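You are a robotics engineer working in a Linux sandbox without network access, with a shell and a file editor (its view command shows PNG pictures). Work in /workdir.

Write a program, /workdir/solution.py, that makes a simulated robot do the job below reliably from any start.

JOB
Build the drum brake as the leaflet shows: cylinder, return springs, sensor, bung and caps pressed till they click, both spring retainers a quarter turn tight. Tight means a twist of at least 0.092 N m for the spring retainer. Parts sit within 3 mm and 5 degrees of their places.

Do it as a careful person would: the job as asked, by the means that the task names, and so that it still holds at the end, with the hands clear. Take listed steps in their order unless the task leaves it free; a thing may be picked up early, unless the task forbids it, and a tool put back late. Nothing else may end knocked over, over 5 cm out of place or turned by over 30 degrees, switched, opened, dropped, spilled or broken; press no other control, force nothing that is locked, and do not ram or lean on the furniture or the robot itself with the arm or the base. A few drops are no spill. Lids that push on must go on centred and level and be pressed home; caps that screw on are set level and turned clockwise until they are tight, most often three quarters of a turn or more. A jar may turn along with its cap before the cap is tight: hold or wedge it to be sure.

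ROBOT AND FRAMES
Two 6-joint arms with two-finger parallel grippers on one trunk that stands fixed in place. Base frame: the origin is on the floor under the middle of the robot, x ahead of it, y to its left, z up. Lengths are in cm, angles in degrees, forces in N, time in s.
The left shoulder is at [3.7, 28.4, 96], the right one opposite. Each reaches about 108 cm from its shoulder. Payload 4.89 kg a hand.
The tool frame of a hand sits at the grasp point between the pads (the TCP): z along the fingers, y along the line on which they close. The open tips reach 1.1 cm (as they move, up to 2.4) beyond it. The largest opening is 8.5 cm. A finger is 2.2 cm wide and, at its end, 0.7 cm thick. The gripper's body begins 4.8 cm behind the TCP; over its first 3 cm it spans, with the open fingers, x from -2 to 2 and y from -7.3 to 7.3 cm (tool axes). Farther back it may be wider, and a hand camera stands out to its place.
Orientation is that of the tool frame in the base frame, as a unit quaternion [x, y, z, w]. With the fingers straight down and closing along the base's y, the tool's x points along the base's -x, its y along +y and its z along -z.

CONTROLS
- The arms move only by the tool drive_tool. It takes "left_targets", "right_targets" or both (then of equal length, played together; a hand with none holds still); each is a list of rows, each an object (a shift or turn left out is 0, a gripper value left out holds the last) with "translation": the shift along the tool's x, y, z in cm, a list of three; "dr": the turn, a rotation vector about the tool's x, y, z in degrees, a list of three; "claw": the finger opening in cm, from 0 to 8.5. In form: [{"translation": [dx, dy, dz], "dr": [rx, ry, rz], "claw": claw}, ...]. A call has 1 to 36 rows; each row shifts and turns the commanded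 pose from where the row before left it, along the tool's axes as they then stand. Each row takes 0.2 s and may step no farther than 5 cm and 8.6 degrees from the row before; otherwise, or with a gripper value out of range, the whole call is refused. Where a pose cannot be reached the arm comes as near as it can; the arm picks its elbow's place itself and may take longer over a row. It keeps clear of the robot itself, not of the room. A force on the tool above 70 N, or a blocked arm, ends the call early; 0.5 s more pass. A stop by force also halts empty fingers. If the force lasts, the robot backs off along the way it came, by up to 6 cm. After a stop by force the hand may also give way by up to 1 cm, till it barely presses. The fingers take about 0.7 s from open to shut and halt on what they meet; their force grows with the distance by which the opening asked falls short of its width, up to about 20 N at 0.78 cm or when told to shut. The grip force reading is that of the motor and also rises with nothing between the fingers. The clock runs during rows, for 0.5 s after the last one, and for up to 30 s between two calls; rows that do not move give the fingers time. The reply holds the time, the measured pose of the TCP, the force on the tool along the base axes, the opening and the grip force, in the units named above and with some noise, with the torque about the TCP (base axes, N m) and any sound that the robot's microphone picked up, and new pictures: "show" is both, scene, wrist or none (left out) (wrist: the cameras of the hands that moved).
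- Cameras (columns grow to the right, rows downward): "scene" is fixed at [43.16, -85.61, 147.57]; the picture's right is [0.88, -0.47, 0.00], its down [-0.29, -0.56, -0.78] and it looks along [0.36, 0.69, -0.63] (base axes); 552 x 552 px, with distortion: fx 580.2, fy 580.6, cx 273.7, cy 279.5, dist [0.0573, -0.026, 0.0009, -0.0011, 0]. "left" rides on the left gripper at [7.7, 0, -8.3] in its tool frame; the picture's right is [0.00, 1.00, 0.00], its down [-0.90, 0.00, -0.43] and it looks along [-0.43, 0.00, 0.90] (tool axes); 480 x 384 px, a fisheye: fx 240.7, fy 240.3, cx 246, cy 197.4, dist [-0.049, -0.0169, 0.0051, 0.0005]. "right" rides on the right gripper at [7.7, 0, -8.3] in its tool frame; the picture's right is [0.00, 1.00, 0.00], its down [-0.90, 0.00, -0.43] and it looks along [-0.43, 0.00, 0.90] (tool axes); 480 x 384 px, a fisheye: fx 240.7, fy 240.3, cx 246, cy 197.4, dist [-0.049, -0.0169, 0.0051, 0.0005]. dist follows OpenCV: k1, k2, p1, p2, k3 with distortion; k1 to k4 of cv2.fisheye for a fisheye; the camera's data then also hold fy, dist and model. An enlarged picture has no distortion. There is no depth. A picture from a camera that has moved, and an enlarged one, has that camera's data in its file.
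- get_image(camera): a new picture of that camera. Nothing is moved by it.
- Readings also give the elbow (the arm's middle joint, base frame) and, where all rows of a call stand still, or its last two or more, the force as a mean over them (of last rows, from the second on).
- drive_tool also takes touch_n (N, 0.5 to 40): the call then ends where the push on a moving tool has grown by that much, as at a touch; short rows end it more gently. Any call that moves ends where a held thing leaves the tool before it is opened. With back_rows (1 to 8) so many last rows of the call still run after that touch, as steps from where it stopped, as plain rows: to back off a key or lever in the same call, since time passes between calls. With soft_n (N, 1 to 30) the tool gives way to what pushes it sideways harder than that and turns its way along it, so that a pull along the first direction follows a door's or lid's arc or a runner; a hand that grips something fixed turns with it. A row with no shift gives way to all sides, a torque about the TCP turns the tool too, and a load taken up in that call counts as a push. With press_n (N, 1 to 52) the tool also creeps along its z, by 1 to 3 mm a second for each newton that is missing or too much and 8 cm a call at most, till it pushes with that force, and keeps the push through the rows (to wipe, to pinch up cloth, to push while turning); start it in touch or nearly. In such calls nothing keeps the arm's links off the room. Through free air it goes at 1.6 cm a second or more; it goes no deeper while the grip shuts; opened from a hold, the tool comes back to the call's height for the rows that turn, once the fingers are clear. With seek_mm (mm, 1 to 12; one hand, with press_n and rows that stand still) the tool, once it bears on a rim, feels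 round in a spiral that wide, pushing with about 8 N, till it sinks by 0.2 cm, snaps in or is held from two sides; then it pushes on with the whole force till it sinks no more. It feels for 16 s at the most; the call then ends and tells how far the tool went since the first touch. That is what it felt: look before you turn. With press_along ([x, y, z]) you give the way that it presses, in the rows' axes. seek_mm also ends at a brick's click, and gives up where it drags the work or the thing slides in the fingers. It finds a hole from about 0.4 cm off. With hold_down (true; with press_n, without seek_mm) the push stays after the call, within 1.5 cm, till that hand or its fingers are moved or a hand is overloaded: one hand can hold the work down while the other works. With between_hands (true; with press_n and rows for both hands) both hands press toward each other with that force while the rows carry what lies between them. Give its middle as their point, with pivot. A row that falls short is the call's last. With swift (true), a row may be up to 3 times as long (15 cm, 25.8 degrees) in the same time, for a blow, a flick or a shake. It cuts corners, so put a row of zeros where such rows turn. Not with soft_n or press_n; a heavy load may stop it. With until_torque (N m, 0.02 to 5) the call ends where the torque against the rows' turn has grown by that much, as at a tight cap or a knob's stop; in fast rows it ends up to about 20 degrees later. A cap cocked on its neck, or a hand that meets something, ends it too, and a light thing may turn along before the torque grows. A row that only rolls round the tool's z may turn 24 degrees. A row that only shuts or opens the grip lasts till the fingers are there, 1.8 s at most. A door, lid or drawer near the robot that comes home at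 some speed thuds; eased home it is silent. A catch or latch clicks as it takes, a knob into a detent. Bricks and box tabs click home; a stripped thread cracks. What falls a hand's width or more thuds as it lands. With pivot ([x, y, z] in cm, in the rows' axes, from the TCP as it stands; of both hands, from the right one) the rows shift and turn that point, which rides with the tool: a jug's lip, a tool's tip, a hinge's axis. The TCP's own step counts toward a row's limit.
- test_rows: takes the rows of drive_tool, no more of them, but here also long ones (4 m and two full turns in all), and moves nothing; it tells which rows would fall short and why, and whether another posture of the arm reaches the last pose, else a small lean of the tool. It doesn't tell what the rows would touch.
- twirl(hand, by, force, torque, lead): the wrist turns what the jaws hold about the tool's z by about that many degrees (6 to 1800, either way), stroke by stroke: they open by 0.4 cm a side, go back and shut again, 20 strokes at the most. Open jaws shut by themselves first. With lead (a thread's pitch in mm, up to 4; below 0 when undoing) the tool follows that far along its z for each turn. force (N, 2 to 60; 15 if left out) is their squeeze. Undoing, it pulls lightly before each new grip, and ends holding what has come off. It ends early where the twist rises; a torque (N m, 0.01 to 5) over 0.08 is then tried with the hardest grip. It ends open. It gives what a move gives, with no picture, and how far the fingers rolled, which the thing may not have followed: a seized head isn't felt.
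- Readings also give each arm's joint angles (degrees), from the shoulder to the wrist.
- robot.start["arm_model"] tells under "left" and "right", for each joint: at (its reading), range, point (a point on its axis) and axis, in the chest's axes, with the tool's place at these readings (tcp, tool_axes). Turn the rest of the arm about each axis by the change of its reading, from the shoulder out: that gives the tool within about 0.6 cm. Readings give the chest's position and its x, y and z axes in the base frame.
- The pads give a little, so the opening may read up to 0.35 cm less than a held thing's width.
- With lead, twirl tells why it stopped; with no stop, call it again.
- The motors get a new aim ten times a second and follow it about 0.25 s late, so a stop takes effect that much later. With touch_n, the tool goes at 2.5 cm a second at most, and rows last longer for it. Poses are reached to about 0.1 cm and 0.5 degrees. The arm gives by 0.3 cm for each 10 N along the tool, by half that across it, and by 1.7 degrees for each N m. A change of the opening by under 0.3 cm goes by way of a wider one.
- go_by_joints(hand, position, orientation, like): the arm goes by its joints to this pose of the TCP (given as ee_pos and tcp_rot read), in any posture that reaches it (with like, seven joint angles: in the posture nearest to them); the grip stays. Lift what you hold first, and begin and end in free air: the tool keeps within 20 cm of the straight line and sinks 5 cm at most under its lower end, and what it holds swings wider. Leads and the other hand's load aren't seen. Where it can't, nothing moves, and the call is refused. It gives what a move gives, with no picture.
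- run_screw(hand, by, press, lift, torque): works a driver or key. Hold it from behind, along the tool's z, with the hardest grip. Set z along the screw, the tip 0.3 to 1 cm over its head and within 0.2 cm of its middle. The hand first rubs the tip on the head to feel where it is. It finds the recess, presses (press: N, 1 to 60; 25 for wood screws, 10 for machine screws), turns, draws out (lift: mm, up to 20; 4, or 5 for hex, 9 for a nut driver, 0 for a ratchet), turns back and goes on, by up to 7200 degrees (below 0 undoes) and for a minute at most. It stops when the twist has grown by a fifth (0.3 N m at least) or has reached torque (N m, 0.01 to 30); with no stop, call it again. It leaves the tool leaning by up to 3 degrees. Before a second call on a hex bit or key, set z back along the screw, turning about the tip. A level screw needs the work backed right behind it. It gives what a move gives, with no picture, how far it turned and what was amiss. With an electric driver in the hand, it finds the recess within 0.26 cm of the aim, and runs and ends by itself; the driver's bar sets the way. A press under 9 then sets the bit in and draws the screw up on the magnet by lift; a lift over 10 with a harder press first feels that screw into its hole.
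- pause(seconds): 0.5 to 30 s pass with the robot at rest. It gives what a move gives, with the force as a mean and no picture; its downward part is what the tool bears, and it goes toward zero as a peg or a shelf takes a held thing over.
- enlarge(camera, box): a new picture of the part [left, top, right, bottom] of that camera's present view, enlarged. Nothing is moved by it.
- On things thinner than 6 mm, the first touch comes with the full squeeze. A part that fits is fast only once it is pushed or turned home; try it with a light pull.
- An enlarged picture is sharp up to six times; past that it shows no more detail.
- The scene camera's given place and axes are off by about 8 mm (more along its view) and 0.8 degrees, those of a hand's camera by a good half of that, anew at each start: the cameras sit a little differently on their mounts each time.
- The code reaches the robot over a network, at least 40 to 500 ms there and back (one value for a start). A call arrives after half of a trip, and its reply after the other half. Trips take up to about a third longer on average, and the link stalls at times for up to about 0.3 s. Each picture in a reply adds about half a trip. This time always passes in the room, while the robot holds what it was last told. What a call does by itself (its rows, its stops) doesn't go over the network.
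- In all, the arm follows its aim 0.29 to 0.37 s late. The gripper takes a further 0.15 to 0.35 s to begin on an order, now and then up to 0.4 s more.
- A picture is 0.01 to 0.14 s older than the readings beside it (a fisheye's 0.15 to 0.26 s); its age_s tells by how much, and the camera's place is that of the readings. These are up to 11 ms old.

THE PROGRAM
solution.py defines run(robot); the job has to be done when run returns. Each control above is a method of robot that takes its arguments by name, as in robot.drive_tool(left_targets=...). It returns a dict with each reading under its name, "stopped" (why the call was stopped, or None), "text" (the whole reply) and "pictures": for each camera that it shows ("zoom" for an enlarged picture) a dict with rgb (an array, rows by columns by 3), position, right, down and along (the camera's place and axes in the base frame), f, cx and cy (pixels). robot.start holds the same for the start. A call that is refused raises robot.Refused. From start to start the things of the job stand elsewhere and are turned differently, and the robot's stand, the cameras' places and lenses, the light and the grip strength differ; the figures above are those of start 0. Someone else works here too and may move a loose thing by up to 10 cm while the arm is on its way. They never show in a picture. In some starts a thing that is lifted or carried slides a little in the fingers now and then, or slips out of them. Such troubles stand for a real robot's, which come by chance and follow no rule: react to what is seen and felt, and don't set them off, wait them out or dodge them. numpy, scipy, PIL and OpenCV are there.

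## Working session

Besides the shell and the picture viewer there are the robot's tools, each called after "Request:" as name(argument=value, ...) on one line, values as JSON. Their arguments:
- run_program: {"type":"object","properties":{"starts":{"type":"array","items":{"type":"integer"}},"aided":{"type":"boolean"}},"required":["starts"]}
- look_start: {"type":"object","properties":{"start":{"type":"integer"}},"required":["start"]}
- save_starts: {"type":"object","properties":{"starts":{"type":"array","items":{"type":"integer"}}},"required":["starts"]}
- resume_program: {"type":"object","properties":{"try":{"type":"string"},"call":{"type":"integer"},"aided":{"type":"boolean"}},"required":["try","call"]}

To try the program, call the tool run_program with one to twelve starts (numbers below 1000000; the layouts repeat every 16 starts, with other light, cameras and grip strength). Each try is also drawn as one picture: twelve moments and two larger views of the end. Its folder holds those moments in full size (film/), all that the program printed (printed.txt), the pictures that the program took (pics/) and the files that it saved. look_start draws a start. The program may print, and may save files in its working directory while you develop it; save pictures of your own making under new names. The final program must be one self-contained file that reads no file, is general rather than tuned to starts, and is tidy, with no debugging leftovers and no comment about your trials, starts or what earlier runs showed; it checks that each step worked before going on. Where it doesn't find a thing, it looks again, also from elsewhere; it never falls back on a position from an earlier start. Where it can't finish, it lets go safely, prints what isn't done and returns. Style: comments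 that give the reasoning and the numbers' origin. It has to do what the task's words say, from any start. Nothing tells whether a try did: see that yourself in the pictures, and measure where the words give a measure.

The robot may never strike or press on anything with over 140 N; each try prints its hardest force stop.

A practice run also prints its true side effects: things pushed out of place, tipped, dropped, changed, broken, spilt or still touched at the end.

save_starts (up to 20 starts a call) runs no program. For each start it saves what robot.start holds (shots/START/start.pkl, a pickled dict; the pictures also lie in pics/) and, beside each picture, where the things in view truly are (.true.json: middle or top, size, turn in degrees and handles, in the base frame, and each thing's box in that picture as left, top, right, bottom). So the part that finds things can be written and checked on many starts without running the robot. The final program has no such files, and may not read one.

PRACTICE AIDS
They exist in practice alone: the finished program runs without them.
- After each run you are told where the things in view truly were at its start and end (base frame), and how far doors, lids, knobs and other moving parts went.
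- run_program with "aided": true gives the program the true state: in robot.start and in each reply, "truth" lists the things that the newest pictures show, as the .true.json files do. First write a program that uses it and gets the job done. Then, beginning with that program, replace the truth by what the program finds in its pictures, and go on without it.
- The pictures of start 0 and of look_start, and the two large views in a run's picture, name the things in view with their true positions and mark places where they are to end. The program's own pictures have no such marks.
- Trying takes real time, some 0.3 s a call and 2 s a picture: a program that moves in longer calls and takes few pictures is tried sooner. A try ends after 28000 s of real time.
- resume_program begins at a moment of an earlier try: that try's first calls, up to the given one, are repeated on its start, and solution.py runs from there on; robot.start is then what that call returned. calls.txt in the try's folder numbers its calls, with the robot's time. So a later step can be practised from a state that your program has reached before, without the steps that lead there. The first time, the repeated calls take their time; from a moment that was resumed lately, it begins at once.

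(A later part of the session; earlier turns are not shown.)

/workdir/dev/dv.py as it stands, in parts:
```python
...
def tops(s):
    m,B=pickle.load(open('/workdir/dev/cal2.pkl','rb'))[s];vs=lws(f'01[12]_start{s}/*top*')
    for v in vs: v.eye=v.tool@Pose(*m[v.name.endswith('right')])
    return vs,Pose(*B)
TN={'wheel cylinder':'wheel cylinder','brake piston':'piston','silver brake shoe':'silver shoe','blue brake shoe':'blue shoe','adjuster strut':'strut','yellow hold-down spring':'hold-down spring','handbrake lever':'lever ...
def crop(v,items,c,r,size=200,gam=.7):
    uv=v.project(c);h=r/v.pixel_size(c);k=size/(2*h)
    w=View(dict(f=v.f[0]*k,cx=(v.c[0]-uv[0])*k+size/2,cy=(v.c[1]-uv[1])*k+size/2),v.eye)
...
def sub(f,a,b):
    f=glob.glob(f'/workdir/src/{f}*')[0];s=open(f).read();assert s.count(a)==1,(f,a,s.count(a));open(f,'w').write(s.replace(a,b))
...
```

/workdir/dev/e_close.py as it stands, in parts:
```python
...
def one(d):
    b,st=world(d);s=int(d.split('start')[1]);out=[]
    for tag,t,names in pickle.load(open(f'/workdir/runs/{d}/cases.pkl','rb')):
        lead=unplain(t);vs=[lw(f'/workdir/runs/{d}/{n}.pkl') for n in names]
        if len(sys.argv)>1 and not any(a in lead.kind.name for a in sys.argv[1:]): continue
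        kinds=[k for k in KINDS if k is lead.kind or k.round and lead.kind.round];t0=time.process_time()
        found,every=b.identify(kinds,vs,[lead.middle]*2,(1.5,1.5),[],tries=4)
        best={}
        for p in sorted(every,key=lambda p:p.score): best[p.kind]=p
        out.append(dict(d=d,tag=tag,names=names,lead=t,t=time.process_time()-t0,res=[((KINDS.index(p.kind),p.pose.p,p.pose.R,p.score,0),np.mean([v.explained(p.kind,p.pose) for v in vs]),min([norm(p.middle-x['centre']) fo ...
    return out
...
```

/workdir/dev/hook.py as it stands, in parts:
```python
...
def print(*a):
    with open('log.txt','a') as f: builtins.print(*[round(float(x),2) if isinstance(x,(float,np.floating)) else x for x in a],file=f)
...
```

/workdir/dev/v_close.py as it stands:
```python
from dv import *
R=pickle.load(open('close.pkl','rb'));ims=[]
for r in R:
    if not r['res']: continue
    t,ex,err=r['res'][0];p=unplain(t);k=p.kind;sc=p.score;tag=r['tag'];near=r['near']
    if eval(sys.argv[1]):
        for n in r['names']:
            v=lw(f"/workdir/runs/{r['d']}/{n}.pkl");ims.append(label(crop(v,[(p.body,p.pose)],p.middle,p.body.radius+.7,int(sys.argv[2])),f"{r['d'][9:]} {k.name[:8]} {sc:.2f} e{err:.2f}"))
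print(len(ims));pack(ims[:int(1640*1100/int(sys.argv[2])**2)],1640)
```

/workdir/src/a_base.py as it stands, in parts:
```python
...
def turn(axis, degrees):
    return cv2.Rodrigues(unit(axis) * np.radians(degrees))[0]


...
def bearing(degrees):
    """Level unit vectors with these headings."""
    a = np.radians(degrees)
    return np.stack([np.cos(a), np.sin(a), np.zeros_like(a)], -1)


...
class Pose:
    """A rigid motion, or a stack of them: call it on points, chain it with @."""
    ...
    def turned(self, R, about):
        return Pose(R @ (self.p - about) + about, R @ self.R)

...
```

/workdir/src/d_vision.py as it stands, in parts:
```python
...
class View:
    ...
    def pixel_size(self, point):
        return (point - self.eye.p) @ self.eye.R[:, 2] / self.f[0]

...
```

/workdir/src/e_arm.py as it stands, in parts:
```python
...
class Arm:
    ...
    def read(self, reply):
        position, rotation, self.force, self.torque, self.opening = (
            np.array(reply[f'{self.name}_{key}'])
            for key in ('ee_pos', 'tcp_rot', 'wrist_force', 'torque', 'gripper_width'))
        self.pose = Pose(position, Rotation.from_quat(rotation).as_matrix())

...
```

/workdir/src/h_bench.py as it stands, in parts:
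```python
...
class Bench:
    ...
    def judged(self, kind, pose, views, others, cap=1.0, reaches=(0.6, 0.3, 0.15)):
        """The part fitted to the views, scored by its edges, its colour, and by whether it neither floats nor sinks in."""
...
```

View /workdir/pics/s.png

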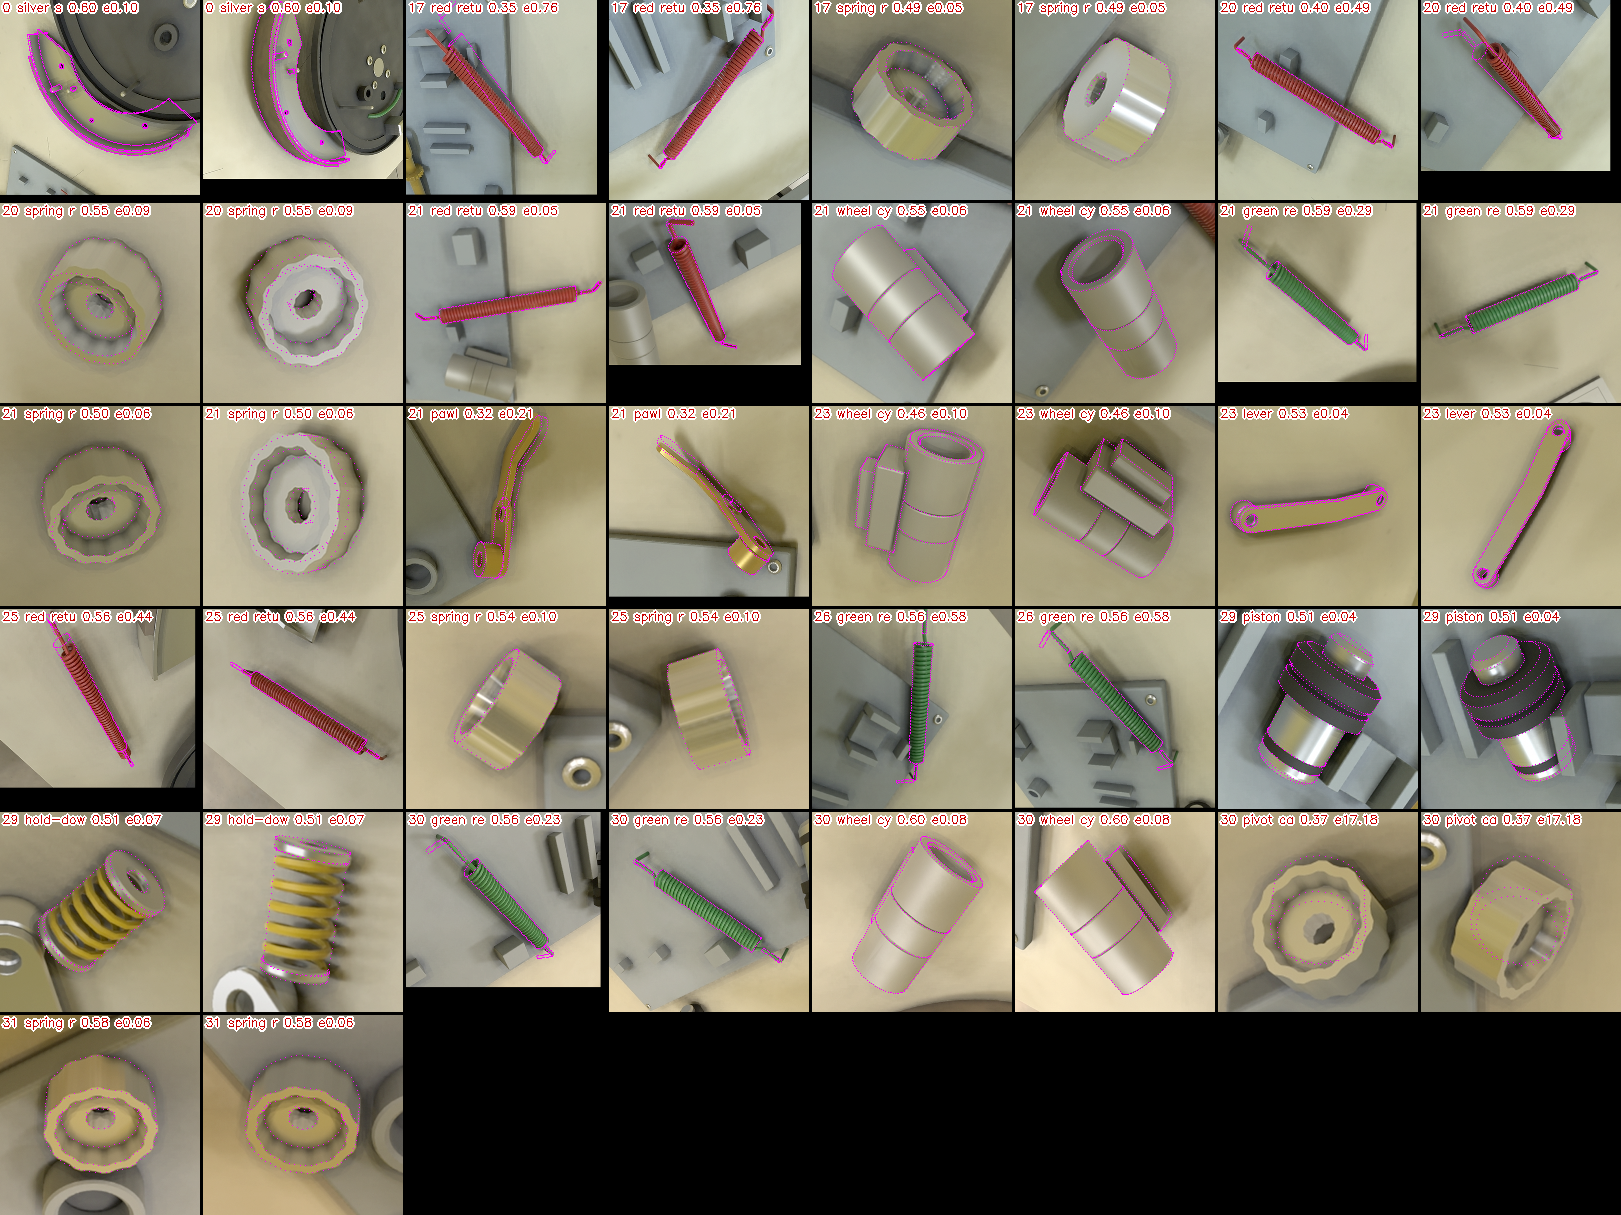

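```bash
cd /workdir; ./dv <<'E'
sub('d_vision','''class Probes:''','''def variants(kind, pose):
    """Poses that a fit would not find its way to from this one: rolled, tipped, or turned end for end."""
    tipped = [turn(way, degrees) for degrees in (20, 45) for way in bearing(np.arange(0, 360, 60) + degrees)]
    if kind.bar:
        return [pose @ Pose(R=turn(X, roll)) for roll in range(0, 360, 20)] + [pose @ Pose(R=turn(Z, 180))]
    if kind.body.radius > 9:
        return [pose]
    if kind.round:
        tipped += [turn(X, 180) @ R for R in [np.eye(3), *tipped[6:]]]
    else:
        tipped = [turn(kind.grips[0].b - kind.grips[0].a, roll) for roll in (-45, -20, 20, 45)] + tipped[:6]
    return [pose] + [pose @ Pose().turned(R, kind.body.centre) for R in tipped]


class Probes:''')
sub('h_bench','''    def identify(self''','''    def polished(self, part, views):
        """The best fit that can be got to from this one."""
        for _ in range(3):
            before = part.score
            part = max((self.judged(part.kind, pose, views, self.parts, reaches=(0.5, 0.25, 0.12))
                        for pose in variants(part.kind, part.pose)), key=lambda rival: rival.score)
            if part.score < before + 0.03:
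                break
        return self.judged(part.kind, part.pose, views, self.parts, reaches=(0.15, 0.08))

    def identify(self''')
E
cd dev; python - <<'E'
s=open('e_close.py').read()
s=s.replace("        out.append(dict(","        top=max([p.score for p in best.values()] or [0]);best={k:b.polished(p,vs) for k,p in best.items() if k is lead.kind or p.score>top-.15}\n        out.append(dict(")
s=s.replace("        kinds=[k","""        for v in vs:
            k=v.pixel_size(lead.middle)/float(os.environ.get('PX',.001))
            if k<1:
                n=round(480*k);k=n/480;v.rgb=cv2.resize(v.rgb,(n,n),interpolation=cv2.INTER_AREA);v.f=v.f*k;v.c=(v.c+.5)*k-.5
        kinds=[k""")
s+="""    F=[r['res'][0] for r in R if r['res'] and r['res'][0][2]>1.5];print('false',sorted([(round(x[0][3],2),KINDS[x[0][0]].name[:8],round(x[1],2)) for x in F])[::-1][:12])
"""
open('e_close.py','w').write(s)
E
python e_close.py; PX=.025 python e_close.py
```

```text
wheel cy 13 score [0.48 0.68 0.71] expl [0.52 0.82 0.86] err [0.06 0.21 0.3 ] rival [0. 0.] lost 0 t 0.5
piston   26 score [0.74 0.76 0.82] expl [0.78 0.81 0.86] err [0.05 0.09 0.1 ] rival [0. 0.] lost 0 t 0.8
blue sho 13 score [0.57 0.58 0.67] expl [0.76 0.8  0.88] err [0.09 0.12 0.14] rival [0. 0.] lost 0 t 0.3
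silver s 13 score [0.59 0.6  0.65] expl [0.37 0.48 0.52] err [0.07 0.1  0.12] rival [0. 0.] lost 0 t 0.3
strut    13 score [0.72 0.73 0.75] expl [0.99 1.   1.  ] err [0.06 0.09 0.12] rival [0. 0.] lost 0 t 0.8
red retu 13 score [0.56 0.72 0.79] expl [0.99 0.99 1.  ] err [0.06 0.08 0.49] rival [0. 0.] lost 0 t 0.9
green re 13 score [0.63 0.67 0.72] expl [1. 1. 1.] err [0.04 0.08 0.1 ] rival [0. 0.] lost 0 t 0.9
hold-dow 26 score [0.52 0.73 0.76] expl [0.95 0.96 0.98] err [0.05 0.08 0.11] rival [0.   0.59] lost 0 t 0.8
spring r 26 score [0.63 0.66 0.71] expl [0.68 0.76 0.8 ] err [0.08 0.12 0.13] rival [0.  0.5] lost 0 t 1.0
pawl     13 score [0.66 0.67 0.71] expl [1. 1. 1.] err [0.05 0.08 0.08] rival [0. 0.] lost 0 t 0.4
lever    13 score [0.54 0.61 0.66] expl [0.7  0.73 0.79] err [0.04 0.1  0.23] rival [0. 0.] lost 0 t 0.5
pivot ca 26 score [0.78 0.82 0.85] expl [0.84 0.85 0.87] err [0.06 0.08 0.1 ] rival [0. 0.] lost 0 t 0.7
false [(0.71, 'pivot ca', 0.59), (0.64, 'pivot ca', 0.7), (0.52, 'silver s', 0.4), (0.52, 'silver s', 0.38), (0.51, 'silver s', 0.49), (0.51, 'silver s', 0.44), (0.51, 'silver s', 0.43), (0.5, 'silver s', 0.47), (0.5, 'silver s', 0.41), (0.49, 'silver s', 0.46), (0.47, 'silver s', 0.41), (0.47, 'pivot ca', 0.55)]
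wheel cy 13 score [0.48 0.64 0.67] expl [0.52 0.79 0.83] err [0.06 0.29 0.3 ] rival [0. 0.] lost 0 t 0.5
piston   26 score [0.66 0.71 0.78] expl [0.78 0.8  0.85] err [0.05 0.09 0.1 ] rival [0. 0.] lost 0 t 0.7
blue sho 13 score [0.57 0.58 0.67] expl [0.76 0.8  0.88] err [0.09 0.12 0.14] rival [0. 0.] lost 0 t 0.4
silver s 13 score [0.59 0.6  0.65] expl [0.37 0.48 0.52] err [0.07 0.1  0.12] rival [0. 0.] lost 0 t 0.4
strut    13 score [0.72 0.73 0.75] expl [0.99 1.   1.  ] err [0.06 0.09 0.12] rival [0. 0.] lost 0 t 0.9
red retu 13 score [0.56 0.72 0.79] expl [0.99 0.99 1.  ] err [0.06 0.08 0.49] rival [0. 0.] lost 0 t 1.0
green re 13 score [0.63 0.67 0.72] expl [1. 1. 1.] err [0.04 0.08 0.1 ] rival [0. 0.] lost 0 t 1.0
hold-dow 26 score [0.44 0.64 0.7 ] expl [0.92 0.93 0.97] err [0.06 0.09 0.11] rival [0.   0.57] lost 0 t 1.0
spring r 26 score [0.49 0.56 0.63] expl [0.65 0.69 0.74] err [0.08 0.11 0.17] rival [0.   0.48] lost 0 t 1.0
pawl     13 score [0.65 0.66 0.7 ] expl [1. 1. 1.] err [0.05 0.08 0.08] rival [0. 0.] lost 0 t 0.5
lever    13 score [0.54 0.61 0.66] expl [0.7  0.73 0.79] err [0.04 0.1  0.23] rival [0. 0.] lost 0 t 0.5
pivot ca 26 score [0.69 0.72 0.76] expl [0.82 0.82 0.87] err [0.06 0.08 0.11] rival [0.   0.25] lost 0 t 0.7
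false [(0.69, 'pivot ca', 0.59), (0.52, 'silver s', 0.4), (0.52, 'silver s', 0.38), (0.51, 'silver s', 0.49), (0.51, 'silver s', 0.44), (0.51, 'silver s', 0.43), (0.5, 'silver s', 0.47), (0.5, 'silver s', 0.41), (0.49, 'silver s', 0.46), (0.49, 'pivot ca', 0.69), (0.47, 'silver s', 0.41), (0.47, 'blue sho', 0.85)]
```

```bash
cd /workdir/dev; python e_close.py >/dev/null; python v_close.py "(tag=='T' and (sc<.55 or err>.16)) or (sc>.5 and (err>1.5 or err<0 and sc<.68))" 200
```

```text
32
```

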